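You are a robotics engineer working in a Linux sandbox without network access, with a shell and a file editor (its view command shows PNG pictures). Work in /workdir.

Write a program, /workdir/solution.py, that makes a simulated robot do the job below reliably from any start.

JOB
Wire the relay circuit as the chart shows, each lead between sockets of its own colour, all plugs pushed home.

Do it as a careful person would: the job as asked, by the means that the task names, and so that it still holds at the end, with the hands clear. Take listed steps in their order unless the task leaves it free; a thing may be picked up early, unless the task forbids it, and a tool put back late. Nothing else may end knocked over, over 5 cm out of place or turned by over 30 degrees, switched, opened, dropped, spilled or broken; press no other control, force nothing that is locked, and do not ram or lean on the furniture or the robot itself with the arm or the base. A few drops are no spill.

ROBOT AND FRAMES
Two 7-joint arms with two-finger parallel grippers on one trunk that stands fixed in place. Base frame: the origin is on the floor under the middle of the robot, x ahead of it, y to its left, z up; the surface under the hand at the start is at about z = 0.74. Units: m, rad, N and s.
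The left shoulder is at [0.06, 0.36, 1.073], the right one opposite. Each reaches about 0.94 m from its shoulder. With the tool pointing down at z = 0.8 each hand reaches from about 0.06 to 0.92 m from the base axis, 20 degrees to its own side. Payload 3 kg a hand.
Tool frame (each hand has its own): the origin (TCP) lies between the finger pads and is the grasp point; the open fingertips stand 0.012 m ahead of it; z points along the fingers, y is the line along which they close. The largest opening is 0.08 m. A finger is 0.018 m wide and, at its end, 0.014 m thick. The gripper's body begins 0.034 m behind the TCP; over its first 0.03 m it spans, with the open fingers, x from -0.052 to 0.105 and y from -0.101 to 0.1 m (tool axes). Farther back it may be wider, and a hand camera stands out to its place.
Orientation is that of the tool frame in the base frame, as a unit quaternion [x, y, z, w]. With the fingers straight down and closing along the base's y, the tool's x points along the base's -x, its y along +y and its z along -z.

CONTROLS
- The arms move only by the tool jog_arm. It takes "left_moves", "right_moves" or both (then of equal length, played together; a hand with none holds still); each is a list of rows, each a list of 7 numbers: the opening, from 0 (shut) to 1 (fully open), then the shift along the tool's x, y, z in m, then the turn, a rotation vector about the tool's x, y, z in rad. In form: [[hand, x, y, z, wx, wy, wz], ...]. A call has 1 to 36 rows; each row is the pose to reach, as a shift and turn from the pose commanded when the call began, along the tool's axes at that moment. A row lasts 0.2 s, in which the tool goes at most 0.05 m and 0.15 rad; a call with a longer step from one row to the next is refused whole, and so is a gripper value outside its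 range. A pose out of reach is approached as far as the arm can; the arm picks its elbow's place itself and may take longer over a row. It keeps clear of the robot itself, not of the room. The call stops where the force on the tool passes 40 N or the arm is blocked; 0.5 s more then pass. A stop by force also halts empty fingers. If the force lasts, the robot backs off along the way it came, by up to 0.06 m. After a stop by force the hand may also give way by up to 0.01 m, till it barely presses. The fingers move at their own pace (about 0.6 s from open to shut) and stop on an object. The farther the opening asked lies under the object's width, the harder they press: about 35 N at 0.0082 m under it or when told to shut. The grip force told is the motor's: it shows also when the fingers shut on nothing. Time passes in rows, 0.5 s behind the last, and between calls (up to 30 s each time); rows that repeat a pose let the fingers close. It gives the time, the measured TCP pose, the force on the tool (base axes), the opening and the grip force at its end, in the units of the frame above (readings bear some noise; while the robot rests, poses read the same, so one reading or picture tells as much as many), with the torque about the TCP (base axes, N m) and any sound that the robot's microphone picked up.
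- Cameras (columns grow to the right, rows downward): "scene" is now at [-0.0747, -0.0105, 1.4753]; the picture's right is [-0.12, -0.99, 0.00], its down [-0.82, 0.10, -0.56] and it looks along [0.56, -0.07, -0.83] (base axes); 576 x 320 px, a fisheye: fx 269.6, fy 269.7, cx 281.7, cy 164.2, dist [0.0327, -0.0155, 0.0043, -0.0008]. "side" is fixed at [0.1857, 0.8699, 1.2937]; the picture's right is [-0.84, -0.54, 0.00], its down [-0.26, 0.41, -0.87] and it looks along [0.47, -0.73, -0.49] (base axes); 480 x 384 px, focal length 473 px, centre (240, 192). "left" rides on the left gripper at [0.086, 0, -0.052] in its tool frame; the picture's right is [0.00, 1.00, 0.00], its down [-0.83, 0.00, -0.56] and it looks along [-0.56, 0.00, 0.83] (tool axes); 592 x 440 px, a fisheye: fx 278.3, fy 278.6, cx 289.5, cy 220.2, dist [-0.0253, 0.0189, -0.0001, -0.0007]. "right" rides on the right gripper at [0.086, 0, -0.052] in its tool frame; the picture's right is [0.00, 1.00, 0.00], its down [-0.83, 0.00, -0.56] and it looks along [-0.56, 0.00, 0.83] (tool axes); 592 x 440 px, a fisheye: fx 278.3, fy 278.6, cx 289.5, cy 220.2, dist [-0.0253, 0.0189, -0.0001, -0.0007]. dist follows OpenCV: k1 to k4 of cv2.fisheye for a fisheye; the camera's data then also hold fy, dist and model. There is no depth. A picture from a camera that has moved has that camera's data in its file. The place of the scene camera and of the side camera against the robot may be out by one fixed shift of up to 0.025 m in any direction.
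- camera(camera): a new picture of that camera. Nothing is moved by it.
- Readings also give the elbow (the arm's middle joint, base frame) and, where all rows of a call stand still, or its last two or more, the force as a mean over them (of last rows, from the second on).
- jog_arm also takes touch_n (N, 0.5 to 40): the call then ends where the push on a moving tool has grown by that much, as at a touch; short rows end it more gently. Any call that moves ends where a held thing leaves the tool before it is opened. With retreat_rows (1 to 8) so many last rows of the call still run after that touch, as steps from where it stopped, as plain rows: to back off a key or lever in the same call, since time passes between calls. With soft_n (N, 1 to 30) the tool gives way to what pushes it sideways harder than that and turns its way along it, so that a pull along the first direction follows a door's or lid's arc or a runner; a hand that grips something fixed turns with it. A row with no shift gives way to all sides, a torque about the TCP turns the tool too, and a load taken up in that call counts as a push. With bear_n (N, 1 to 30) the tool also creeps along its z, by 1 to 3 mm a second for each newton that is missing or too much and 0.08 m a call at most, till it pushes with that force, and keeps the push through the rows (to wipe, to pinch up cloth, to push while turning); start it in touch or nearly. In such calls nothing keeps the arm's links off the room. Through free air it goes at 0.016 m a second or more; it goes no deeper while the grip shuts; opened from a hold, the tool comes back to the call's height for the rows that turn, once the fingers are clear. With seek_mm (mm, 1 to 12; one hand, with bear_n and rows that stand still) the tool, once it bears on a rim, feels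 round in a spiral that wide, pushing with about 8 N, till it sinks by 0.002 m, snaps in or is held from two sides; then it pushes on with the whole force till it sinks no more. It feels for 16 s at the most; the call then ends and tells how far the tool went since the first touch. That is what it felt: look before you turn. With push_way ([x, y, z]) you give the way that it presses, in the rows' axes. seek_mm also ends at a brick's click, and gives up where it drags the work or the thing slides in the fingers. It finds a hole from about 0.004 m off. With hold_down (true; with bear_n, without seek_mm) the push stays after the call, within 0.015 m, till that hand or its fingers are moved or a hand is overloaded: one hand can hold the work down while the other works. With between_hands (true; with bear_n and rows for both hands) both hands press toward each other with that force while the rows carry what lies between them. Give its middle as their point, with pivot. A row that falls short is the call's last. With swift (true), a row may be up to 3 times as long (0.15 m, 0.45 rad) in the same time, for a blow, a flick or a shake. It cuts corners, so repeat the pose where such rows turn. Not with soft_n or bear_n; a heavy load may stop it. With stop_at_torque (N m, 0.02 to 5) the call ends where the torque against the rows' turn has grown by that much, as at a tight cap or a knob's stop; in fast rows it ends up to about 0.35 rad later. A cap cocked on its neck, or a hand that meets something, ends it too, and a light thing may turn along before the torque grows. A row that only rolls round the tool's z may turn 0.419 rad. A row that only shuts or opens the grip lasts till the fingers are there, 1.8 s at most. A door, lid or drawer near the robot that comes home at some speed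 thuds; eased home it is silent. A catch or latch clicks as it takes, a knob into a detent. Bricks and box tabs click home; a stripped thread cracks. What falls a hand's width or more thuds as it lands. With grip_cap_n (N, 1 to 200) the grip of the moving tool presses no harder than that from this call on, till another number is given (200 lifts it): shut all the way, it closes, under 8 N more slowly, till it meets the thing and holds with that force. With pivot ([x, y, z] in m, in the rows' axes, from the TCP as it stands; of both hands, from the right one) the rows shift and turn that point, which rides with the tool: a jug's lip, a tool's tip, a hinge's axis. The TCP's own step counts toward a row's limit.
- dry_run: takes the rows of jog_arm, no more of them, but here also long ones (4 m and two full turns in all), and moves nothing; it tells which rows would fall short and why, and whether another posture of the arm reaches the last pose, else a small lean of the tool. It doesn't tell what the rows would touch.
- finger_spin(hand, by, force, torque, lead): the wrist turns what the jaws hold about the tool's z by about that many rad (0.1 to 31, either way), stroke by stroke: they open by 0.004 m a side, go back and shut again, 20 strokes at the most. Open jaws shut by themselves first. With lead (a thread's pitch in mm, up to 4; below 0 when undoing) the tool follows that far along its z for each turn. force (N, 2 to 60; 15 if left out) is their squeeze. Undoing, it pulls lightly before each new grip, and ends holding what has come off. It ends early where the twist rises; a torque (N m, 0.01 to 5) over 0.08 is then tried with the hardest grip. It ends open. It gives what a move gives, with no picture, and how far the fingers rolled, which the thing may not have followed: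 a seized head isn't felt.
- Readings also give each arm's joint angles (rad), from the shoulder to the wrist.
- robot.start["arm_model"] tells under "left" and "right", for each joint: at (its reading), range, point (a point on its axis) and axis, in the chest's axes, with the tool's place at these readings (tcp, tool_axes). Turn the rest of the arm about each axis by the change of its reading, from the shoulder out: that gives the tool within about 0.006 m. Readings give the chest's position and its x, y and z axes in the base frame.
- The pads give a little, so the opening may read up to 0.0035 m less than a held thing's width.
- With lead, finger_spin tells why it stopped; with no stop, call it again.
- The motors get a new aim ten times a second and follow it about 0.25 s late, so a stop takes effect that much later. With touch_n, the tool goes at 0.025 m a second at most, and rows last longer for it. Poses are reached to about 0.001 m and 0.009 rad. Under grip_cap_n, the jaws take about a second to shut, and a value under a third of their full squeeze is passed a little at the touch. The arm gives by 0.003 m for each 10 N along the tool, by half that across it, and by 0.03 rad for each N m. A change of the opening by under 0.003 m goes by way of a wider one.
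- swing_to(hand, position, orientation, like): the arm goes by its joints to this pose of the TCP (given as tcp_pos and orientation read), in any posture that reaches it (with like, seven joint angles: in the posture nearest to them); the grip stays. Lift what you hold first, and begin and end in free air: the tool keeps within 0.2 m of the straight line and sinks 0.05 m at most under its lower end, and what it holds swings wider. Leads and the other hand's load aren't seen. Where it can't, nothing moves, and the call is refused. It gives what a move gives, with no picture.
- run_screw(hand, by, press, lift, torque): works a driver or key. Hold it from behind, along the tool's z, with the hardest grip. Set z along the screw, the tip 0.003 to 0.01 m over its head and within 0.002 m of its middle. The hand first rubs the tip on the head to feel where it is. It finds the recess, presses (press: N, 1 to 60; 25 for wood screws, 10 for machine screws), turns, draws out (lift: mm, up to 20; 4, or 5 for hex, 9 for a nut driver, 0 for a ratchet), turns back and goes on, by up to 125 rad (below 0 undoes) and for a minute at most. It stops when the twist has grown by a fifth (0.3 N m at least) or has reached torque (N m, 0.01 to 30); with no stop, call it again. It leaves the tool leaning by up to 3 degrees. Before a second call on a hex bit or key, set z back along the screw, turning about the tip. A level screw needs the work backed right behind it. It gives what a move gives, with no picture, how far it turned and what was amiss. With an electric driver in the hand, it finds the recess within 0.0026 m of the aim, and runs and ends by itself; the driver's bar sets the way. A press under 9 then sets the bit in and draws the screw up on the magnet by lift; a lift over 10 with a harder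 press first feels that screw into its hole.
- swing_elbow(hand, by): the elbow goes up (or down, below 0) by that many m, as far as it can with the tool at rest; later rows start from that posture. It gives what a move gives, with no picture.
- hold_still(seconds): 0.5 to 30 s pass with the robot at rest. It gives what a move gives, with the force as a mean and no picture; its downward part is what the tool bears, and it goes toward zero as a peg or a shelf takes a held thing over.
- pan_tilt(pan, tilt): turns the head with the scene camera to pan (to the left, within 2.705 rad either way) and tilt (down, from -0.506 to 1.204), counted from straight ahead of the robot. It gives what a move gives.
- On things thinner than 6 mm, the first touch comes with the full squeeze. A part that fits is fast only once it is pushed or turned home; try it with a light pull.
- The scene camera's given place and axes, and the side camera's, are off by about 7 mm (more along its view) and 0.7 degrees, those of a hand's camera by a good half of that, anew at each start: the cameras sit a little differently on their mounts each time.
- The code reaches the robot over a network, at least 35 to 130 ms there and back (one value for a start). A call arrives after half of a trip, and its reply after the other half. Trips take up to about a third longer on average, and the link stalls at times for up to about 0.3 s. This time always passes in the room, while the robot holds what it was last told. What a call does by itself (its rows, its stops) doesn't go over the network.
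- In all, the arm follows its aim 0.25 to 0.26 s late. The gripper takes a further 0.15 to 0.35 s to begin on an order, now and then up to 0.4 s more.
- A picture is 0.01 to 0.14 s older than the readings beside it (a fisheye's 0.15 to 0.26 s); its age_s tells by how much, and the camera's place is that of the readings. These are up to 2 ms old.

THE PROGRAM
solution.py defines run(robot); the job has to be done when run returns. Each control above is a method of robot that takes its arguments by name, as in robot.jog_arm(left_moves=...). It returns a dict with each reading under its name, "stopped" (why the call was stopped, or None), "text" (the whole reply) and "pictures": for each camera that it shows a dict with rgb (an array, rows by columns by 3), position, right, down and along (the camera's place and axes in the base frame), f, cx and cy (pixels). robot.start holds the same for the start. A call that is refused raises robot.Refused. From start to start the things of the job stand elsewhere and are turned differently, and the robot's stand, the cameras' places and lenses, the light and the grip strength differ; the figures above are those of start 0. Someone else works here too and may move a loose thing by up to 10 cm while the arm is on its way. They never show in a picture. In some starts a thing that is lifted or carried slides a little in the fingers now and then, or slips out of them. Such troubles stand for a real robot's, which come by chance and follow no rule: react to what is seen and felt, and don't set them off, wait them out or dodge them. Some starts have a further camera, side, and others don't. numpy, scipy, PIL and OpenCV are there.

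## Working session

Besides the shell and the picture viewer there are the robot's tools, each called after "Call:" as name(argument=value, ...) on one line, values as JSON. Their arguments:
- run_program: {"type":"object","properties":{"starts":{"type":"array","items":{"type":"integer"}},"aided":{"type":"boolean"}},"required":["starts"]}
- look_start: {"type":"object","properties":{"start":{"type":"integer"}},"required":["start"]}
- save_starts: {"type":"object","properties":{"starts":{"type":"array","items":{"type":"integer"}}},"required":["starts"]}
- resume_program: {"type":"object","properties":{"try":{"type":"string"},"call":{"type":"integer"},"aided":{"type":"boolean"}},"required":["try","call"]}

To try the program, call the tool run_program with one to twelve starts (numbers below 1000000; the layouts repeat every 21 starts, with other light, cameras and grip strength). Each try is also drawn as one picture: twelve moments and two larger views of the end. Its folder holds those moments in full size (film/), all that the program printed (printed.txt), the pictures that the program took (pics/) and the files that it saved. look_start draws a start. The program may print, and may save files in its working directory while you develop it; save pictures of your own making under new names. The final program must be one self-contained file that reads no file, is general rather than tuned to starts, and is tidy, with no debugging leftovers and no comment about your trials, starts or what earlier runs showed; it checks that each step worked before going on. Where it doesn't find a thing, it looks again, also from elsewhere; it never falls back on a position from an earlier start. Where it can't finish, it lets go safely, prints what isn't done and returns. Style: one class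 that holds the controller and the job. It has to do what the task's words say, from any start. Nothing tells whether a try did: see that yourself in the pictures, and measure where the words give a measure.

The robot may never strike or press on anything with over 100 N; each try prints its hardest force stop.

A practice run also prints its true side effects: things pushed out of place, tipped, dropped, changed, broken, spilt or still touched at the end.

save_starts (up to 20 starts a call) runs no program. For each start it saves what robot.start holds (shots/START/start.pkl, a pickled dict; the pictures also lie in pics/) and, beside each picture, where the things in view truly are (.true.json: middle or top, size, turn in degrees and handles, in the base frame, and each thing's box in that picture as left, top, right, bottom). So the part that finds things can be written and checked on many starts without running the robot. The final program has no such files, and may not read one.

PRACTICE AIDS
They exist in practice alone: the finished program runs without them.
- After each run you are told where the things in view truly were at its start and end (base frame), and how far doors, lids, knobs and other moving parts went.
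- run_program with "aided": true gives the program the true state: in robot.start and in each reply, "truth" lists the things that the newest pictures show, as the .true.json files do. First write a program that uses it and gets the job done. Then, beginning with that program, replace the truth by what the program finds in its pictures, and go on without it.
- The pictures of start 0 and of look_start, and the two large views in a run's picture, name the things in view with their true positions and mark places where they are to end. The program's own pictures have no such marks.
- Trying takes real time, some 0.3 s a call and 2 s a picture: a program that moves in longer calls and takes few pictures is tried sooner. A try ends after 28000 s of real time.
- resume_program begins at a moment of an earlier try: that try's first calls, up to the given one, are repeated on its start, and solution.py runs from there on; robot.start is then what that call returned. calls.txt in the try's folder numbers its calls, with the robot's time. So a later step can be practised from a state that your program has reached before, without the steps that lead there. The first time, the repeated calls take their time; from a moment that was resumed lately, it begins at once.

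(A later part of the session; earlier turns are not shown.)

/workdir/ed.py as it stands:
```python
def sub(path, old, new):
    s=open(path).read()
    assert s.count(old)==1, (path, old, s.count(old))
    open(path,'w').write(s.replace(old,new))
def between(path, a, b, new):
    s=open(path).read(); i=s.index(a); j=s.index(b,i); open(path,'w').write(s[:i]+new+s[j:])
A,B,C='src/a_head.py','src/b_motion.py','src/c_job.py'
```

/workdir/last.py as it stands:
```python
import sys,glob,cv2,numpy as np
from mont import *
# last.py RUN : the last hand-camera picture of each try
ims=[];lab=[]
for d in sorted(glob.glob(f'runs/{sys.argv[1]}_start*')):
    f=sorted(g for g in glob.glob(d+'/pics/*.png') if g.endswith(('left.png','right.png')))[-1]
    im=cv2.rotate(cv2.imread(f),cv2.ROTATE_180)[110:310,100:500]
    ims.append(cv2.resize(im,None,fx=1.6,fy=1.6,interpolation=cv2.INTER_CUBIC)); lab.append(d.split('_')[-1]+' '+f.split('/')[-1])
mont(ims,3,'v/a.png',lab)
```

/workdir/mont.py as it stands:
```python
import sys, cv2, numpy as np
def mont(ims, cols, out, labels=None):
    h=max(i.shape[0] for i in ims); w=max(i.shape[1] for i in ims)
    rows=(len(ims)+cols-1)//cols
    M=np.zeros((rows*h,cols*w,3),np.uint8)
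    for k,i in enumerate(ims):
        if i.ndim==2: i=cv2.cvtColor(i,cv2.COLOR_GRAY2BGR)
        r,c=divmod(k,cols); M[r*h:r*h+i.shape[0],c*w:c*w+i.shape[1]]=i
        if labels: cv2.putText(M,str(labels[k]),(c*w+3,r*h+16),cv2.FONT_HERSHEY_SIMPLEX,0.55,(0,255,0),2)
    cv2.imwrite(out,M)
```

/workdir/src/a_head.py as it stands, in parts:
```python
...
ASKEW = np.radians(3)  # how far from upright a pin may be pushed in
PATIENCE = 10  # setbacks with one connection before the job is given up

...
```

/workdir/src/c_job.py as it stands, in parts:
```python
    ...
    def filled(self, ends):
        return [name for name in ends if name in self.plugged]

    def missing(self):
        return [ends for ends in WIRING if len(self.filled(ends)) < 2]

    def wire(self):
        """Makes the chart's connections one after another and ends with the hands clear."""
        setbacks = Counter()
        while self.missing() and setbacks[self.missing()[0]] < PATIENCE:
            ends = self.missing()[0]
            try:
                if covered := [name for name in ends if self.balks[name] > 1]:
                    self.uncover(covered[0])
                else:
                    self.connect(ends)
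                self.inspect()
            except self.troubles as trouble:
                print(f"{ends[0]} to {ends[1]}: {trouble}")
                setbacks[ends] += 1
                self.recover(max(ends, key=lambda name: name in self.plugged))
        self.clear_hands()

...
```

```bash
cd /workdir; cat > p1.py <<'EOF'
from ed import *
sub(C,'''    def wire(self):
''','''    def next_up(self, setbacks):
        """The connection to work on, or None. One that is given up is passed over unless it is half made."""
        for ends in self.missing():
            if setbacks[ends] < PATIENCE:
                return ends
            if self.filled(ends):
                break
        return None

    def wire(self):
''')
sub(C,'''        while self.missing() and setbacks[self.missing()[0]] < PATIENCE:
            ends = self.missing()[0]
''','''        while ends := self.next_up(setbacks):
''')
sub(A,'before the job is given up','before it is given up')
EOF
PYTHONPATH=. python3 p1.py; mkdir -p old/v9; cp src/*.py old/v9/; python3 last.py 029; sed -n '/def missing/,/def work/p' src/c_job.py
```

```text
    def missing(self):
        return [ends for ends in WIRING if len(self.filled(ends)) < 2]

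    def next_up(self, setbacks):
        """The connection to work on, or None. One that is given up is passed over unless it is half made."""
        for ends in self.missing():
            if setbacks[ends] < PATIENCE:
                return ends
            if self.filled(ends):
                break
        return None

    def wire(self):
        """Makes the chart's connections one after another and ends with the hands clear."""
        setbacks = Counter()
        while ends := self.next_up(setbacks):
            try:
                if covered := [name for name in ends if self.balks[name] > 1]:
                    self.uncover(covered[0])
                else:
                    self.connect(ends)
                self.inspect()
            except self.troubles as trouble:
                print(f"{ends[0]} to {ends[1]}: {trouble}")
                setbacks[ends] += 1
                self.recover(max(ends, key=lambda name: name in self.plugged))
        self.clear_hands()

    def work(self):
```

View /workdir/v/a.png

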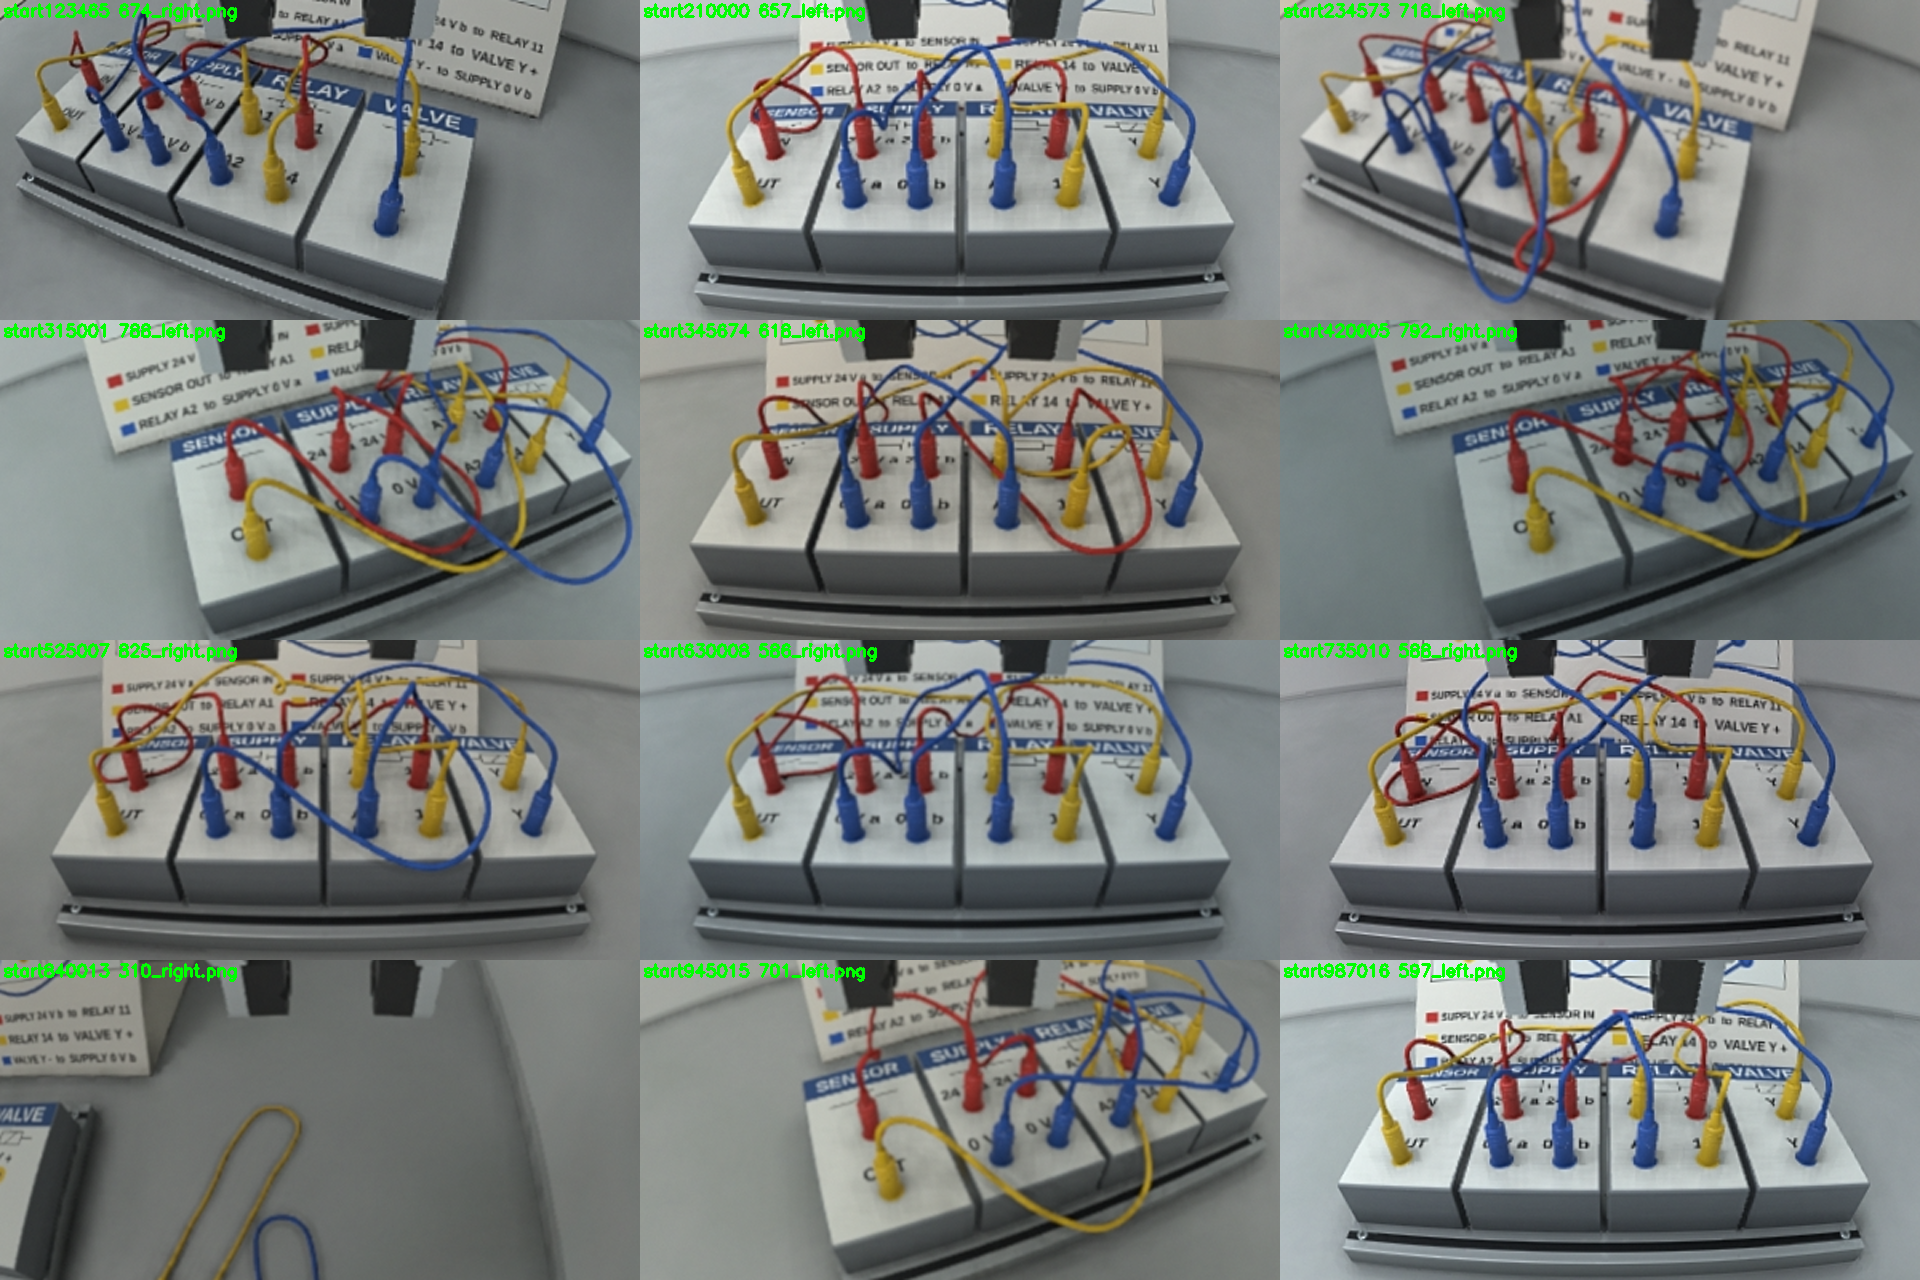

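```bash
cd /workdir; cat src/a_head.py src/b_motion.py src/c_job.py > solution.py; python3 -c "import solution; print(solution.run)"; awk 'length>120' solution.py; md5sum solution.py; python3 -c "
print([(s,s%21) for s in (2102,4204,6309,8411,10512,12613,14717,16818,18919,21020,23107)])"
```

```text
<function run at 0x7f1a53ed2f20>
83cdd8d9d429b3c83fa018ba0645b3a3  solution.py
[(2102, 2), (4204, 4), (6309, 9), (8411, 11), (10512, 12), (12613, 13), (14717, 17), (16818, 18), (18919, 19), (21020, 20), (23107, 7)]
```

Call:
run_program(starts=[840013,2102,4204,6309,8411,10512,12613,14717,16818,18919,21020,23107], aided=false)

```text
start 840013: the program ran to its end; ended at 829 s after 530 calls; force stops 0; side effects: none; picture: runs/030_start840013/film.png
truly, at the start (base frame, m): red lead middle [0.565, 0.331, 0.743]; red plug middle [0.451, 0.281, 0.746], turned 123.0 degrees; red plug middle [0.472, 0.249, 0.746], turned 123.0 degrees; yellow lead middle [0.746, 0.365, 0.743]; yellow plug middle [0.629, 0.324, 0.746], turned 118.0 degrees; yellow plug middle [0.647, 0.29, 0.746], turned 118.0 degrees; blue lead middle [0.767, 0.213, 0.743]; blue plug middle [0.644, 0.226, 0.746], turned 93.0 degrees; blue plug middle [0.646, 0.188, 0.746], turned 93.0 degrees; red lead middle [0.803, -0.31, 0.743]; red plug middle [0.683, -0.28, 0.746], turned 85.0 degrees; red plug middle [0.679, -0.317, 0.746], turned 85.0 degrees; yellow lead middle [0.691, -0.375, 0.743]; yellow plug middle [0.585, -0.311, 0.746], turned 68.0 degrees; yellow plug middle [0.571, -0.346, 0.746], turned 68.0 degrees; blue lead middle [0.582, -0.423, 0.743]
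truly, at the end (base frame, m): red lead middle [0.735, -0.051, 0.832]; red plug middle [0.671, -0.004, 0.812], turned -101.0 degrees; red plug middle [0.671, -0.098, 0.812], turned 101.0 degrees; yellow lead middle [0.709, -0.113, 0.837]; yellow plug middle [0.621, -0.098, 0.812], turned -12.0 degrees; yellow plug middle [0.671, -0.171, 0.812], turned 96.0 degrees; blue lead middle [0.689, -0.016, 0.852]; blue plug middle [0.621, 0.038, 0.812], turned 6.0 degrees; blue plug middle [0.621, -0.056, 0.812], turned 88.0 degrees; red lead middle [0.737, 0.077, 0.822]; red plug middle [0.671, 0.111, 0.812], turned -16.0 degrees; red plug middle [0.671, 0.038, 0.812], turned 102.0 degrees; yellow lead middle [0.697, 0.022, 0.846]; yellow plug middle [0.621, 0.111, 0.812], turned -123.0 degrees; yellow plug middle [0.671, -0.056, 0.812], turned 96.0 degrees; blue lead middle [0.689, -0.098, 0.865]
All six leads are plugged in.

start 2102: the program ran to its end; ended at 1116 s after 702 calls; force stops 0; side effects: none; picture: runs/030_start2102/film.png
truly, at the start (base frame, m): red lead middle [0.725, 0.545, 0.743]; red plug middle [0.614, 0.49, 0.746], turned 125.0 degrees; red plug middle [0.636, 0.459, 0.746], turned 125.0 degrees; yellow lead middle [0.627, 0.244, 0.743]; yellow plug middle [0.518, 0.261, 0.746], turned 67.0 degrees; yellow plug middle [0.503, 0.226, 0.746], turned 67.0 degrees; blue lead middle [0.557, 0.208, 0.745]; blue plug middle [0.457, 0.151, 0.746], turned 113.0 degrees; blue plug middle [0.472, 0.116, 0.746], turned 113.0 degrees; red lead middle [0.7, -0.244, 0.743]; red plug middle [0.581, -0.208, 0.746], turned 82.0 degrees; red plug middle [0.577, -0.246, 0.746], turned 82.0 degrees; yellow lead middle [0.802, -0.325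, 0.743]; yellow plug middle [0.681, -0.312, 0.747], turned -101.0 degrees; yellow plug middle [0.685, -0.344, 0.749], turned -72.0 degrees; blue lead middle [0.684, -0.351, 0.743]
truly, at the end (base frame, m): red lead middle [0.732, 0.0, 0.829]; red plug middle [0.671, 0.046, 0.812], turned -119.0 degrees; red plug middle [0.671, -0.048, 0.812], turned 92.0 degrees; yellow lead middle [0.7, -0.031, 0.845]; yellow plug middle [0.621, -0.048, 0.812], turned 119.0 degrees; yellow plug middle [0.671, -0.121, 0.812], turned 119.0 degrees; blue lead middle [0.681, 0.06, 0.845]; blue plug middle [0.621, 0.088, 0.812], turned -89.0 degrees; blue plug middle [0.621, -0.006, 0.812], turned 125.0 degrees; red lead middle [0.704, 0.142, 0.831]; red plug middle [0.671, 0.161, 0.812], turned -124.0 degrees; red plug middle [0.671, 0.088, 0.812], turned 96.0 degrees; yellow lead middle [0.697, 0.087, 0.848]; yellow plug middle [0.621, 0.161, 0.812], turned 35.0 degrees; yellow plug middle [0.671, -0.006, 0.812], turned -92.0 degrees; blue lead middle [0.596, -0.058, 0.84]
RELAY A1 to SENSOR OUT: the fingers met something above the bench
VALVE Y+ to RELAY 14: the fingers met something above the bench
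All six leads are plugged in.

start 4204: the program ran to its end; ended at 1009 s after 596 calls; force stops 0; side effects: none; picture: runs/030_start4204/film.png
truly, at the start (base frame, m): red lead middle [0.606, 0.332, 0.743]; red plug middle [0.483, 0.35, 0.746], turned 90.0 degrees; red plug middle [0.483, 0.312, 0.746], turned 90.0 degrees; yellow lead middle [0.608, 0.212, 0.743]; yellow plug middle [0.486, 0.235, 0.746], turned 88.0 degrees; yellow plug middle [0.485, 0.197, 0.746], turned 88.0 degrees; blue lead middle [0.56, 0.175, 0.75]; blue plug middle [0.446, 0.13, 0.746], turned 121.0 degrees; blue plug middle [0.465, 0.098, 0.746], turned 121.0 degrees; red lead middle [0.611, -0.251, 0.743]; red plug middle [0.506, -0.185, 0.746], turned 90.0 degrees; red plug middle [0.506, -0.223, 0.746], turned 90.0 degrees; yellow lead middle [0.6, -0.347, 0.743]; yellow plug middle [0.477, -0.336, 0.746], turned 94.0 degrees; yellow plug middle [0.479, -0.374, 0.746], turned 94.0 degrees; blue lead middle [0.797, -0.374, 0.743]
truly, at the end (base frame, m): red lead middle [0.734, 0.071, 0.822]; red plug middle [0.671, 0.111, 0.812], turned -77.0 degrees; red plug middle [0.671, 0.038, 0.812], turned 96.0 degrees; yellow lead middle [0.675, -0.113, 0.833]; yellow plug middle [0.621, -0.098, 0.812], turned -89.0 degrees; yellow plug middle [0.671, -0.171, 0.812], turned 102.0 degrees; blue lead middle [0.689, -0.019, 0.854]; blue plug middle [0.621, 0.038, 0.812], turned -10.0 degrees; blue plug middle [0.621, -0.056, 0.812], turned 102.0 degrees; red lead middle [0.651, -0.083, 0.833]; red plug middle [0.671, -0.004, 0.812], turned -84.0 degrees; red plug middle [0.671, -0.098, 0.812], turned 77.0 degrees; yellow lead middle [0.71, 0.043,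 0.833]; yellow plug middle [0.621, 0.111, 0.812], turned 79.0 degrees; yellow plug middle [0.671, -0.056, 0.812], turned 103.0 degrees; blue lead middle [0.681, -0.105, 0.846]
All six leads are plugged in.

start 6309: the program ran to its end; ended at 3278 s after 1986 calls; force stops 1, the hardest at 40 N; side effects: none; picture: runs/030_start6309/film.png
truly, at the start (base frame, m): red lead middle [0.767, 0.438, 0.743]; red plug middle [0.655, 0.385, 0.746], turned 124.0 degrees; red plug middle [0.676, 0.354, 0.746], turned 124.0 degrees; yellow lead middle [0.615, 0.247, 0.743]; yellow plug middle [0.493, 0.223, 0.746], turned 110.0 degrees; yellow plug middle [0.506, 0.187, 0.746], turned 110.0 degrees; blue lead middle [0.608, 0.038, 0.806]; blue plug middle [0.518, 0.081, 0.746], turned 91.0 degrees; blue plug middle [0.519, 0.044, 0.746], turned 91.0 degrees; red lead middle [0.634, -0.31, 0.743]; red plug middle [0.521, -0.257, 0.746], turned 78.0 degrees; red plug middle [0.513, -0.294, 0.746], turned 78.0 degrees; yellow lead middle [0.806, -0.405, 0.743]; yellow plug middle [0.68, -0.4, 0.746], turned 111.0 degrees; yellow plug middle [0.693, -0.436, 0.746], turned 111.0 degrees; blue lead middle [0.677, -0.543, 0.743]
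truly, at the end (base frame, m): red lead middle [0.72, 0.036, 0.833]; red plug middle [0.671, -0.012, 0.812], turned 35.0 degrees; red plug middle [0.671, 0.061, 0.812], turned 11.0 degrees; yellow lead middle [0.632, -0.012, 0.83]; yellow plug middle [0.671, -0.106, 0.812], turned -72.0 degrees; yellow plug middle [0.621, 0.061, 0.812], turned 137.0 degrees; blue lead middle [0.568, -0.152, 0.799]; blue plug middle [0.417, -0.112, 0.75], turned 71.0 degrees; blue plug middle [0.621, -0.106, 0.812], turned -82.0 degrees; red lead middle [0.736, -0.104, 0.819]; red plug middle [0.671, -0.054, 0.812], turned 100.0 degrees; red plug middle [0.671, -0.148, 0.812], turned 92.0 degrees; yellow lead middle [0.691, -0.157, 0.837]; yellow plug middle [0.671, -0.221, 0.813], turned 126.0 degrees; yellow plug middle [0.621, -0.148, 0.812], turned 78.0 degrees; blue lead middle [0.659, -0.134, 0.843]
RELAY A2 to SUPPLY 0V a: the plug didn't go home in SUPPLY 0V a
RELAY A2 to SUPPLY 0V a: the plug sits badly in the fingers
RELAY A2 to SUPPLY 0V a: a plug can't be gripped where it was seen
RELAY A2 to SUPPLY 0V a: the plug didn't go home in SUPPLY 0V a
RELAY A1 to SENSOR OUT: the plug sits badly in the fingers
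RELAY A1 to SENSOR OUT: a plug slipped out of the left hand
RELAY A1 to SENSOR OUT: the plug sits badly in the fingers
RELAY A1 to SENSOR OUT: the fingers met something above the bench
RELAY A1 to SENSOR OUT: a plug slipped out of the right hand
VALVE Y+ to RELAY 14: the fingers met something above the bench
RELAY A2 to SUPPLY 0V a: a plug slipped out of the left hand
RELAY A2 to SUPPLY 0V a: a plug slipped out of the right hand
RELAY A2 to SUPPLY 0V a: a plug slipped out of the right hand
RELAY A2 to SUPPLY 0V a: the fingers met something above the bench
RELAY A2 to SUPPLY 0V a: the lead's free plug couldn't be had
RELAY A2 to SUPPLY 0V a: the plug sits badly in the fingers
Not done: RELAY A2 to SUPPLY 0V a

start 8411: the program ran to its end; ended at 2271 s after 1410 calls; force stops 0; side effects: none; picture: runs/030_start8411/film.png
truly, at the start (base frame, m): red lead middle [0.619, 0.292, 0.743]; red plug middle [0.502, 0.33, 0.746], turned 77.0 degrees; red plug middle [0.494, 0.293, 0.746], turned 77.0 degrees; yellow lead middle [0.738, 0.232, 0.743]; yellow plug middle [0.618, 0.264, 0.746], turned 84.0 degrees; yellow plug middle [0.614, 0.226, 0.746], turned 84.0 degrees; blue lead middle [0.605, 0.137, 0.743]; blue plug middle [0.486, 0.122, 0.746], turned 96.0 degrees; blue plug middle [0.49, 0.084, 0.746], turned 96.0 degrees; red lead middle [0.593, -0.299, 0.743]; red plug middle [0.509, -0.209, 0.746], turned 51.0 degrees; red plug middle [0.485, -0.238, 0.746], turned 51.0 degrees; yellow lead middle [0.783, -0.385, 0.747]; yellow plug middle [0.715, -0.368, 0.747], turned 107.0 degrees; yellow plug middle [0.725, -0.405, 0.746], turned 105.0 degrees; blue lead middle [0.672, -0.378, 0.744]
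truly, at the end (base frame, m): red lead middle [0.735, 0.032, 0.818]; red plug middle [0.671, 0.061, 0.812], turned 78.0 degrees; red plug middle [0.671, -0.012, 0.812], turned 99.0 degrees; yellow lead middle [0.703, -0.01, 0.838]; yellow plug middle [0.621, 0.061, 0.812], turned -76.0 degrees; yellow plug middle [0.671, -0.106, 0.812], turned 100.0 degrees; blue lead middle [0.669, -0.14, 0.842]; blue plug middle [0.621, -0.221, 0.812], turned 96.0 degrees; blue plug middle [0.621, -0.054, 0.812], turned -122.0 degrees; red lead middle [0.733, -0.097, 0.814]; red plug middle [0.671, -0.054, 0.812], turned 100.0 degrees; red plug middle [0.671, -0.148, 0.812], turned 100.0 degrees; yellow lead middle [0.412, 0.274, 0.75]; yellow plug middle [0.387, 0.306, 0.748], turned -100.0 degrees; yellow plug middle [0.427, 0.343, 0.747], turned -113.0 degrees; blue lead middle [0.611, -0.109, 0.859]
SUPPLY 24V a to SENSOR IN: the fingers met something above the bench
VALVE Y+ to RELAY 14: the lead doesn't lie alone in front of the board
VALVE Y+ to RELAY 14: the fingers met something above the bench
VALVE Y+ to RELAY 14: the lead's free plug couldn't be had
VALVE Y+ to RELAY 14: the lead's free plug couldn't be had
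VALVE Y+ to RELAY 14: the lead's free plug couldn't be had
VALVE Y+ to RELAY 14: the lead's free plug couldn't be had
VALVE Y+ to RELAY 14: a plug can't be gripped where it was seen
VALVE Y+ to RELAY 14: the right hand didn't get through: out of reach
VALVE Y+ to RELAY 14: the lead's free plug couldn't be had
VALVE Y+ to RELAY 14: the lead's free plug couldn't be had
VALVE Y- to SUPPLY 0V b: the plug sits badly in the fingers
RELAY A2 to SUPPLY 0V a: the plug didn't go home in SUPPLY 0V a
RELAY A2 to SUPPLY 0V a: a plug slipped out of the right hand
Not done: VALVE Y+ to RELAY 14

start 10512: the program ran to its end; ended at 1339 s after 815 calls; force stops 0; side effects: none; picture: runs/030_start10512/film.png
truly, at the start (base frame, m): red lead middle [0.639, 0.512, 0.743]; red plug middle [0.512, 0.503, 0.746], turned 100.0 degrees; red plug middle [0.527, 0.475, 0.746], turned 98.0 degrees; yellow lead middle [0.593, 0.433, 0.743]; yellow plug middle [0.475, 0.399, 0.746], turned 115.0 degrees; yellow plug middle [0.489, 0.364, 0.746], turned 118.0 degrees; blue lead middle [0.685, 0.419, 0.743]; blue plug middle [0.575, 0.362, 0.746], turned 126.0 degrees; blue plug middle [0.598, 0.331, 0.746], turned 126.0 degrees; red lead middle [0.56, -0.121, 0.743]; red plug middle [0.488, -0.06, 0.746], turned 125.0 degrees; red plug middle [0.51, -0.091, 0.746], turned 125.0 degrees; yellow lead middle [0.625, -0.218, 0.743]; yellow plug middle [0.501, -0.224, 0.746], turned 102.0 degrees; yellow plug middle [0.509, -0.261, 0.746], turned 102.0 degrees; blue lead middle [0.728, -0.281, 0.743]
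truly, at the end (base frame, m): red lead middle [0.659, 0.222, 0.824]; red plug middle [0.671, 0.211, 0.812], turned 36.0 degrees; red plug middle [0.671, 0.138, 0.812], turned 172.0 degrees; yellow lead middle [0.707, 0.002, 0.835]; yellow plug middle [0.621, 0.002, 0.812], turned 91.0 degrees; yellow plug middle [0.671, -0.071, 0.812], turned 100.0 degrees; blue lead middle [0.69, 0.088, 0.856]; blue plug middle [0.621, 0.138, 0.812], turned -28.0 degrees; blue plug middle [0.621, 0.044, 0.812], turned 87.0 degrees; red lead middle [0.659, 0.087, 0.825]; red plug middle [0.671, 0.096, 0.812], turned -94.0 degrees; red plug middle [0.671, 0.002, 0.812], turned 76.0 degrees; yellow lead middle [0.703, 0.135, 0.84]; yellow plug middle [0.621, 0.211, 0.812], turned -106.0 degrees; yellow plug middle [0.671, 0.044, 0.812], turned 102.0 degrees; blue lead middle [0.69, 0.011, 0.864]
RELAY 11 to SUPPLY 24V b: a plug slipped out of the left hand
SUPPLY 24V a to SENSOR IN: the fingers met something above the bench
SUPPLY 24V a to SENSOR IN: the plug sits badly in the fingers
SUPPLY 24V a to SENSOR IN: the plug sits badly in the fingers
All six leads are plugged in.

start 12613: the program ran to its end; ended at 878 s after 556 calls; force stops 0; side effects: none; picture: runs/030_start12613/film.png
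truly, at the start (base frame, m): red lead middle [0.565, 0.331, 0.743]; red plug middle [0.451, 0.281, 0.746], turned 123.0 degrees; red plug middle [0.472, 0.249, 0.746], turned 123.0 degrees; yellow lead middle [0.746, 0.364, 0.743]; yellow plug middle [0.629, 0.323, 0.746], turned 118.0 degrees; yellow plug middle [0.647, 0.29, 0.746], turned 118.0 degrees; blue lead middle [0.767, 0.213, 0.743]; blue plug middle [0.644, 0.225, 0.746], turned 93.0 degrees; blue plug middle [0.646, 0.188, 0.746], turned 93.0 degrees; red lead middle [0.803, -0.31, 0.743]; red plug middle [0.683, -0.28, 0.746], turned 85.0 degrees; red plug middle [0.679, -0.318, 0.746], turned 85.0 degrees; yellow lead middle [0.691, -0.375, 0.743]; yellow plug middle [0.585, -0.311, 0.746], turned 68.0 degrees; yellow plug middle [0.57, -0.347, 0.746], turned 68.0 degrees; blue lead middle [0.581, -0.423, 0.743]
truly, at the end (base frame, m): red lead middle [0.733, -0.056, 0.826]; red plug middle [0.671, -0.004, 0.812], turned -101.0 degrees; red plug middle [0.671, -0.098, 0.812], turned 96.0 degrees; yellow lead middle [0.708, -0.105, 0.839]; yellow plug middle [0.621, -0.098, 0.812], turned 13.0 degrees; yellow plug middle [0.671, -0.171, 0.812], turned 95.0 degrees; blue lead middle [0.684, 0.001, 0.84]; blue plug middle [0.621, 0.038, 0.812], turned -82.0 degrees; blue plug middle [0.621, -0.056, 0.812], turned 92.0 degrees; red lead middle [0.734, 0.071, 0.824]; red plug middle [0.671, 0.111, 0.812], turned -102.0 degrees; red plug middle [0.671, 0.038, 0.812], turned 93.0 degrees; yellow lead middle [0.708, 0.035, 0.84]; yellow plug middle [0.621, 0.111, 0.812], turned -10.0 degrees; yellow plug middle [0.671, -0.056, 0.812], turned 97.0 degrees; blue lead middle [0.691, -0.089, 0.866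]
All six leads are plugged in.

start 14717: the program ran to its end; ended at 961 s after 590 calls; force stops 0; side effects: none; picture: runs/030_start14717/film.png
truly, at the start (base frame, m): red lead middle [0.796, 0.414, 0.743]; red plug middle [0.678, 0.375, 0.746], turned 117.0 degrees; red plug middle [0.696, 0.341, 0.746], turned 117.0 degrees; yellow lead middle [0.649, 0.281, 0.743]; yellow plug middle [0.525, 0.294, 0.746], turned 93.0 degrees; yellow plug middle [0.527, 0.256, 0.746], turned 93.0 degrees; blue lead middle [0.78, 0.177, 0.743]; blue plug middle [0.657, 0.191, 0.746], turned 91.0 degrees; blue plug middle [0.657, 0.153, 0.746], turned 91.0 degrees; red lead middle [0.637, -0.296, 0.743]; red plug middle [0.512, -0.31, 0.746], turned 123.0 degrees; red plug middle [0.532, -0.342, 0.746], turned 123.0 degrees; yellow lead middle [0.754, -0.328, 0.743]; yellow plug middle [0.643, -0.387, 0.746], turned 129.0 degrees; yellow plug middle [0.667, -0.417, 0.746], turned 129.0 degrees; blue lead middle [0.609, -0.439, 0.743]
truly, at the end (base frame, m): red lead middle [0.701, 0.043, 0.828]; red plug middle [0.671, 0.061, 0.812], turned -126.0 degrees; red plug middle [0.671, -0.012, 0.812], turned 90.0 degrees; yellow lead middle [0.707, -0.018, 0.845]; yellow plug middle [0.621, 0.061, 0.812], turned -120.0 degrees; yellow plug middle [0.671, -0.106, 0.812], turned 100.0 degrees; blue lead middle [0.684, -0.065, 0.856]; blue plug middle [0.621, -0.012, 0.812], turned -39.0 degrees; blue plug middle [0.621, -0.106, 0.812], turned 86.0 degrees; red lead middle [0.642, -0.141, 0.828]; red plug middle [0.671, -0.054, 0.812], turned -99.0 degrees; red plug middle [0.671, -0.148, 0.812], turned 77.0 degrees; yellow lead middle [0.688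, -0.149, 0.838]; yellow plug middle [0.621, -0.148, 0.812], turned -110.0 degrees; yellow plug middle [0.671, -0.221, 0.812], turned 90.0 degrees; blue lead middle [0.68, -0.153, 0.841]
RELAY 11 to SUPPLY 24V b: a plug slipped out of the right hand
All six leads are plugged in.

start 16818: the program ran to its end; ended at 1165 s after 729 calls; force stops 0; side effects: none; picture: runs/030_start16818/film.png
truly, at the start (base frame, m): red lead middle [0.63, 0.488, 0.743]; red plug middle [0.512, 0.447, 0.746], turned 118.0 degrees; red plug middle [0.53, 0.414, 0.746], turned 118.0 degrees; yellow lead middle [0.636, 0.253, 0.743]; yellow plug middle [0.517, 0.29, 0.746], turned 82.0 degrees; yellow plug middle [0.512, 0.253, 0.746], turned 82.0 degrees; blue lead middle [0.637, 0.148, 0.796]; blue plug middle [0.541, 0.161, 0.746], turned 89.0 degrees; blue plug middle [0.54, 0.123, 0.746], turned 89.0 degrees; red lead middle [0.615, -0.186, 0.743]; red plug middle [0.543, -0.082, 0.746], turned 55.0 degrees; red plug middle [0.521, -0.113, 0.746], turned 55.0 degrees; yellow lead middle [0.639, -0.228, 0.744]; yellow plug middle [0.519, -0.19, 0.746], turned 95.0 degrees; yellow plug middle [0.523, -0.227, 0.746], turned 95.0 degrees; blue lead middle [0.833, -0.442, 0.743]
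truly, at the end (base frame, m): red lead middle [0.754, 0.143, 0.837]; red plug middle [0.721, 0.161, 0.812], turned -124.0 degrees; red plug middle [0.721, 0.088, 0.812], turned 82.0 degrees; yellow lead middle [0.743, -0.049, 0.838]; yellow plug middle [0.671, -0.048, 0.812], turned -99.0 degrees; yellow plug middle [0.721, -0.121, 0.812], turned 100.0 degrees; blue lead middle [0.733, -0.035, 0.843]; blue plug middle [0.671, 0.046, 0.812], turned 54.0 degrees; blue plug middle [0.671, -0.121, 0.812], turned 76.0 degrees; red lead middle [0.692, -0.034, 0.821]; red plug middle [0.721, 0.046, 0.812], turned -125.0 degrees; red plug middle [0.721, -0.048, 0.812], turned 79.0 degrees; yellow lead middle [0.663, 0.049, 0.822]; yellow plug middle [0.671, 0.161, 0.812], turned -56.0 degrees; yellow plug middle [0.721, -0.006, 0.812], turned 68.0 degrees; blue lead middle [0.644, -0.004, 0.833]
VALVE Y- to SUPPLY 0V b: a plug can't be gripped where it was seen
All six leads are plugged in.

start 18919: the program ran to its end; ended at 835 s after 553 calls; force stops 0; side effects: none; picture: runs/030_start18919/film.png
truly, at the start (base frame, m): red lead middle [0.643, 0.339, 0.743]; red plug middle [0.533, 0.3, 0.746], turned 104.0 degrees; red plug middle [0.542, 0.263, 0.746], turned 104.0 degrees; yellow lead middle [0.808, 0.314, 0.743]; yellow plug middle [0.686, 0.335, 0.746], turned 89.0 degrees; yellow plug middle [0.685, 0.297, 0.746], turned 89.0 degrees; blue lead middle [0.775, 0.211, 0.743]; blue plug middle [0.652, 0.231, 0.746], turned 89.0 degrees; blue plug middle [0.652, 0.193, 0.746], turned 89.0 degrees; red lead middle [0.636, -0.13, 0.794]; red plug middle [0.543, -0.159, 0.746], turned 107.0 degrees; red plug middle [0.555,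 -0.196, 0.746], turned 107.0 degrees; yellow lead middle [0.816, -0.382, 0.743]; yellow plug middle [0.708, -0.32, 0.747], turned 68.0 degrees; yellow plug middle [0.695, -0.356, 0.746], turned 69.0 degrees; blue lead middle [0.659, -0.323, 0.743]
truly, at the end (base frame, m): red lead middle [0.783, 0.09, 0.816]; red plug middle [0.721, 0.111, 0.812], turned 79.0 degrees; red plug middle [0.721, 0.038, 0.812], turned 101.0 degrees; yellow lead middle [0.751, 0.04, 0.834]; yellow plug middle [0.671, 0.111, 0.812], turned -78.0 degrees; yellow plug middle [0.721, -0.056, 0.812], turned 100.0 degrees; blue lead middle [0.732, -0.013, 0.851]; blue plug middle [0.671, 0.038, 0.812], turned -32.0 degrees; blue plug middle [0.671, -0.056, 0.812], turned 94.0 degrees; red lead middle [0.785, -0.034, 0.825]; red plug middle [0.721, -0.004, 0.812], turned 75.0 degrees; red plug middle [0.721, -0.098, 0.812], turned 113.0 degrees; yellow lead middle [0.757, -0.094, 0.842]; yellow plug middle [0.671, -0.098, 0.812], turned 96.0 degrees; yellow plug middle [0.721, -0.171, 0.812], turned 91.0 degrees; blue lead middle [0.732, -0.101, 0.869]
All six leads are plugged in.

start 21020: the program ran to its end; ended at 2723 s after 1597 calls; force stops 0; side effects: none; picture: runs/030_start21020/film.png
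truly, at the start (base frame, m): red lead middle [0.644, 0.344, 0.743]; red plug middle [0.533, 0.363, 0.746], turned 70.0 degrees; red plug middle [0.52, 0.328, 0.746], turned 70.0 degrees; yellow lead middle [0.724, 0.297, 0.743]; yellow plug middle [0.603, 0.323, 0.746], turned 87.0 degrees; yellow plug middle [0.601, 0.285, 0.746], turned 87.0 degrees; blue lead middle [0.607, 0.234, 0.743]; blue plug middle [0.485, 0.203, 0.746], turned 121.0 degrees; blue plug middle [0.504, 0.171, 0.746], turned 121.0 degrees; red lead middle [0.564, -0.231, 0.743]; red plug middle [0.489, -0.13, 0.746], turned 65.0 degrees; red plug middle [0.474, -0.164, 0.746], turned 65.0 degrees; yellow lead middle [0.59, -0.397, 0.743]; yellow plug middle [0.494, -0.318, 0.746], turned 60.0 degrees; yellow plug middle [0.475, -0.351, 0.746], turned 60.0 degrees; blue lead middle [0.795, -0.516, 0.743]
truly, at the end (base frame, m): red lead middle [0.724, 0.114, 0.818]; red plug middle [0.671, 0.111, 0.812], turned 82.0 degrees; red plug middle [0.671, 0.038, 0.812], turned 110.0 degrees; yellow lead middle [0.705, 0.037, 0.836]; yellow plug middle [0.621, 0.111, 0.812], turned -100.0 degrees; yellow plug middle [0.671, -0.056, 0.812], turned 95.0 degrees; blue lead middle [0.612, -0.071, 0.845]; blue plug middle [0.621, 0.038, 0.812], turned -59.0 degrees; blue plug middle [0.621, -0.056, 0.812], turned 65.0 degrees; red lead middle [0.64, -0.07, 0.837]; red plug middle [0.671, -0.098, 0.812], turned 38.0 degrees; red plug middle [0.671, -0.004, 0.812], turned 14.0 degrees; yellow lead middle [0.621, -0.18, 0.837]; yellow plug middle [0.621, -0.098, 0.812], turned -168.0 degrees; yellow plug middle [0.671, -0.171, 0.812], turned -83.0 degrees; blue lead middle [0.686, -0.1, 0.86]
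RELAY A1 to SENSOR OUT: the plug didn't go home in RELAY A1
RELAY A1 to SENSOR OUT: the plug didn't go home in RELAY A1
VALVE Y+ to RELAY 14: the lead's free plug couldn't be had
VALVE Y+ to RELAY 14: the plug sits badly in the fingers
VALVE Y+ to RELAY 14: the lead's free plug couldn't be had
VALVE Y+ to RELAY 14: the plug didn't go home in VALVE Y+
VALVE Y+ to RELAY 14: the lead's free plug couldn't be had
VALVE Y+ to RELAY 14: the fingers met something above the bench
VALVE Y+ to RELAY 14: a plug can't be gripped where it was seen
RELAY A2 to SUPPLY 0V a: the plug sits badly in the fingers
All six leads are plugged in.

start 23107: the program ran to its end; ended at 1289 s after 807 calls; force stops 0; side effects: none; picture: runs/030_start23107/film.png
truly, at the start (base frame, m): red lead middle [0.612, 0.326, 0.743]; red plug middle [0.52, 0.41, 0.746], turned 56.0 degrees; red plug middle [0.499, 0.378, 0.746], turned 56.0 degrees; yellow lead middle [0.844, 0.252, 0.743]; yellow plug middle [0.72, 0.256, 0.746], turned 97.0 degrees; yellow plug middle [0.725, 0.218, 0.746], turned 97.0 degrees; blue lead middle [0.591, 0.189, 0.749]; blue plug middle [0.48, 0.139, 0.746], turned 124.0 degrees; blue plug middle [0.501, 0.108, 0.746], turned 124.0 degrees; red lead middle [0.57, -0.237, 0.756]; red plug middle [0.454, -0.177, 0.747], turned 68.0 degrees; red plug middle [0.458, -0.224, 0.747], turned 64.0 degrees; yellow lead middle [0.593, -0.261, 0.753]; yellow plug middle [0.471, -0.286, 0.746], turned 108.0 degrees; yellow plug middle [0.498, -0.341, 0.746], turned 132.0 degrees; blue lead middle [0.767, -0.509, 0.743]
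truly, at the end (base frame, m): red lead middle [0.669, -0.031, 0.828]; red plug middle [0.671, -0.004, 0.812], turned 173.0 degrees; red plug middle [0.671, -0.098, 0.812], turned 93.0 degrees; yellow lead middle [0.705, -0.088, 0.852]; yellow plug middle [0.621, -0.098, 0.813], turned 99.0 degrees; yellow plug middle [0.671, -0.171, 0.812], turned 100.0 degrees; blue lead middle [0.685, -0.096, 0.857]; blue plug middle [0.621, -0.004, 0.812], turned -12.0 degrees; blue plug middle [0.621, -0.171, 0.812], turned 106.0 degrees; red lead middle [0.726, 0.092, 0.833]; red plug middle [0.671, 0.111, 0.812], turned 85.0 degrees; red plug middle [0.671, 0.038, 0.812], turned -124.0 degrees; yellow lead middle [0.684, 0.037, 0.843]; yellow plug middle [0.621, 0.111, 0.812], turned 127.0 degrees; yellow plug middle [0.671, -0.056, 0.812], turned 43.0 degrees; blue lead middle [0.691, 0.0, 0.848]
RELAY 11 to SUPPLY 24V b: the lead doesn't lie alone in front of the board
RELAY 11 to SUPPLY 24V b: a plug slipped out of the left hand
RELAY 11 to SUPPLY 24V b: the plug sits badly in the fingers
SUPPLY 24V a to SENSOR IN: the fingers met something above the bench
SUPPLY 24V a to SENSOR IN: the fingers met something above the bench
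SUPPLY 24V a to SENSOR IN: the plug sits badly in the fingers
All six leads are plugged in.
```

```bash
cd /workdir; cp solution.py old/final_v9.py; cat > lv.py <<'EOF'
import sys,glob,cv2,json,numpy as np
from mont import *
# lane views (pitch 24) of a try between two picture numbers
ims=[];lab=[]
for f in sorted(glob.glob(f'runs/{sys.argv[1]}/pics/*.json'),key=lambda f:int(f.split('/')[-1].split('_')[0])):
    n=int(f.split('/')[-1].split('_')[0]); j=json.load(open(f))
    if not int(sys.argv[2])<=n<=int(sys.argv[3]) or 'position' not in j: continue
    p,a=j['position'],j['along']
    if abs(p[0]-0.36)<0.012 and abs(p[2]-1.069)<0.01 and abs(a[0]-0.407)<0.03:
        im=cv2.rotate(cv2.imread(f[:-4]+'png'),cv2.ROTATE_180)[60:400,110:500]; ims.append(im); lab.append(f'{n} y{p[1]:.2f}')
print(lab); mont(ims[:20],5,'v/a.png',lab[:20])
EOF
python3 lv.py 030_start8411 380 1250
```

```text
['390 y-0.17', '497 y-0.17', '522 y-0.16', '572 y-0.18', '612 y-0.16', '627 y-0.16', '677 y-0.17', '711 y-0.16', '755 y-0.17', '783 y-0.16', '799 y-0.16', '844 y-0.17', '903 y-0.17', '956 y-0.17', '982 y-0.16', '1027 y-0.17', '1053 y-0.16', '1127 y-0.18', '1151 y-0.16', '1203 y-0.16']
```

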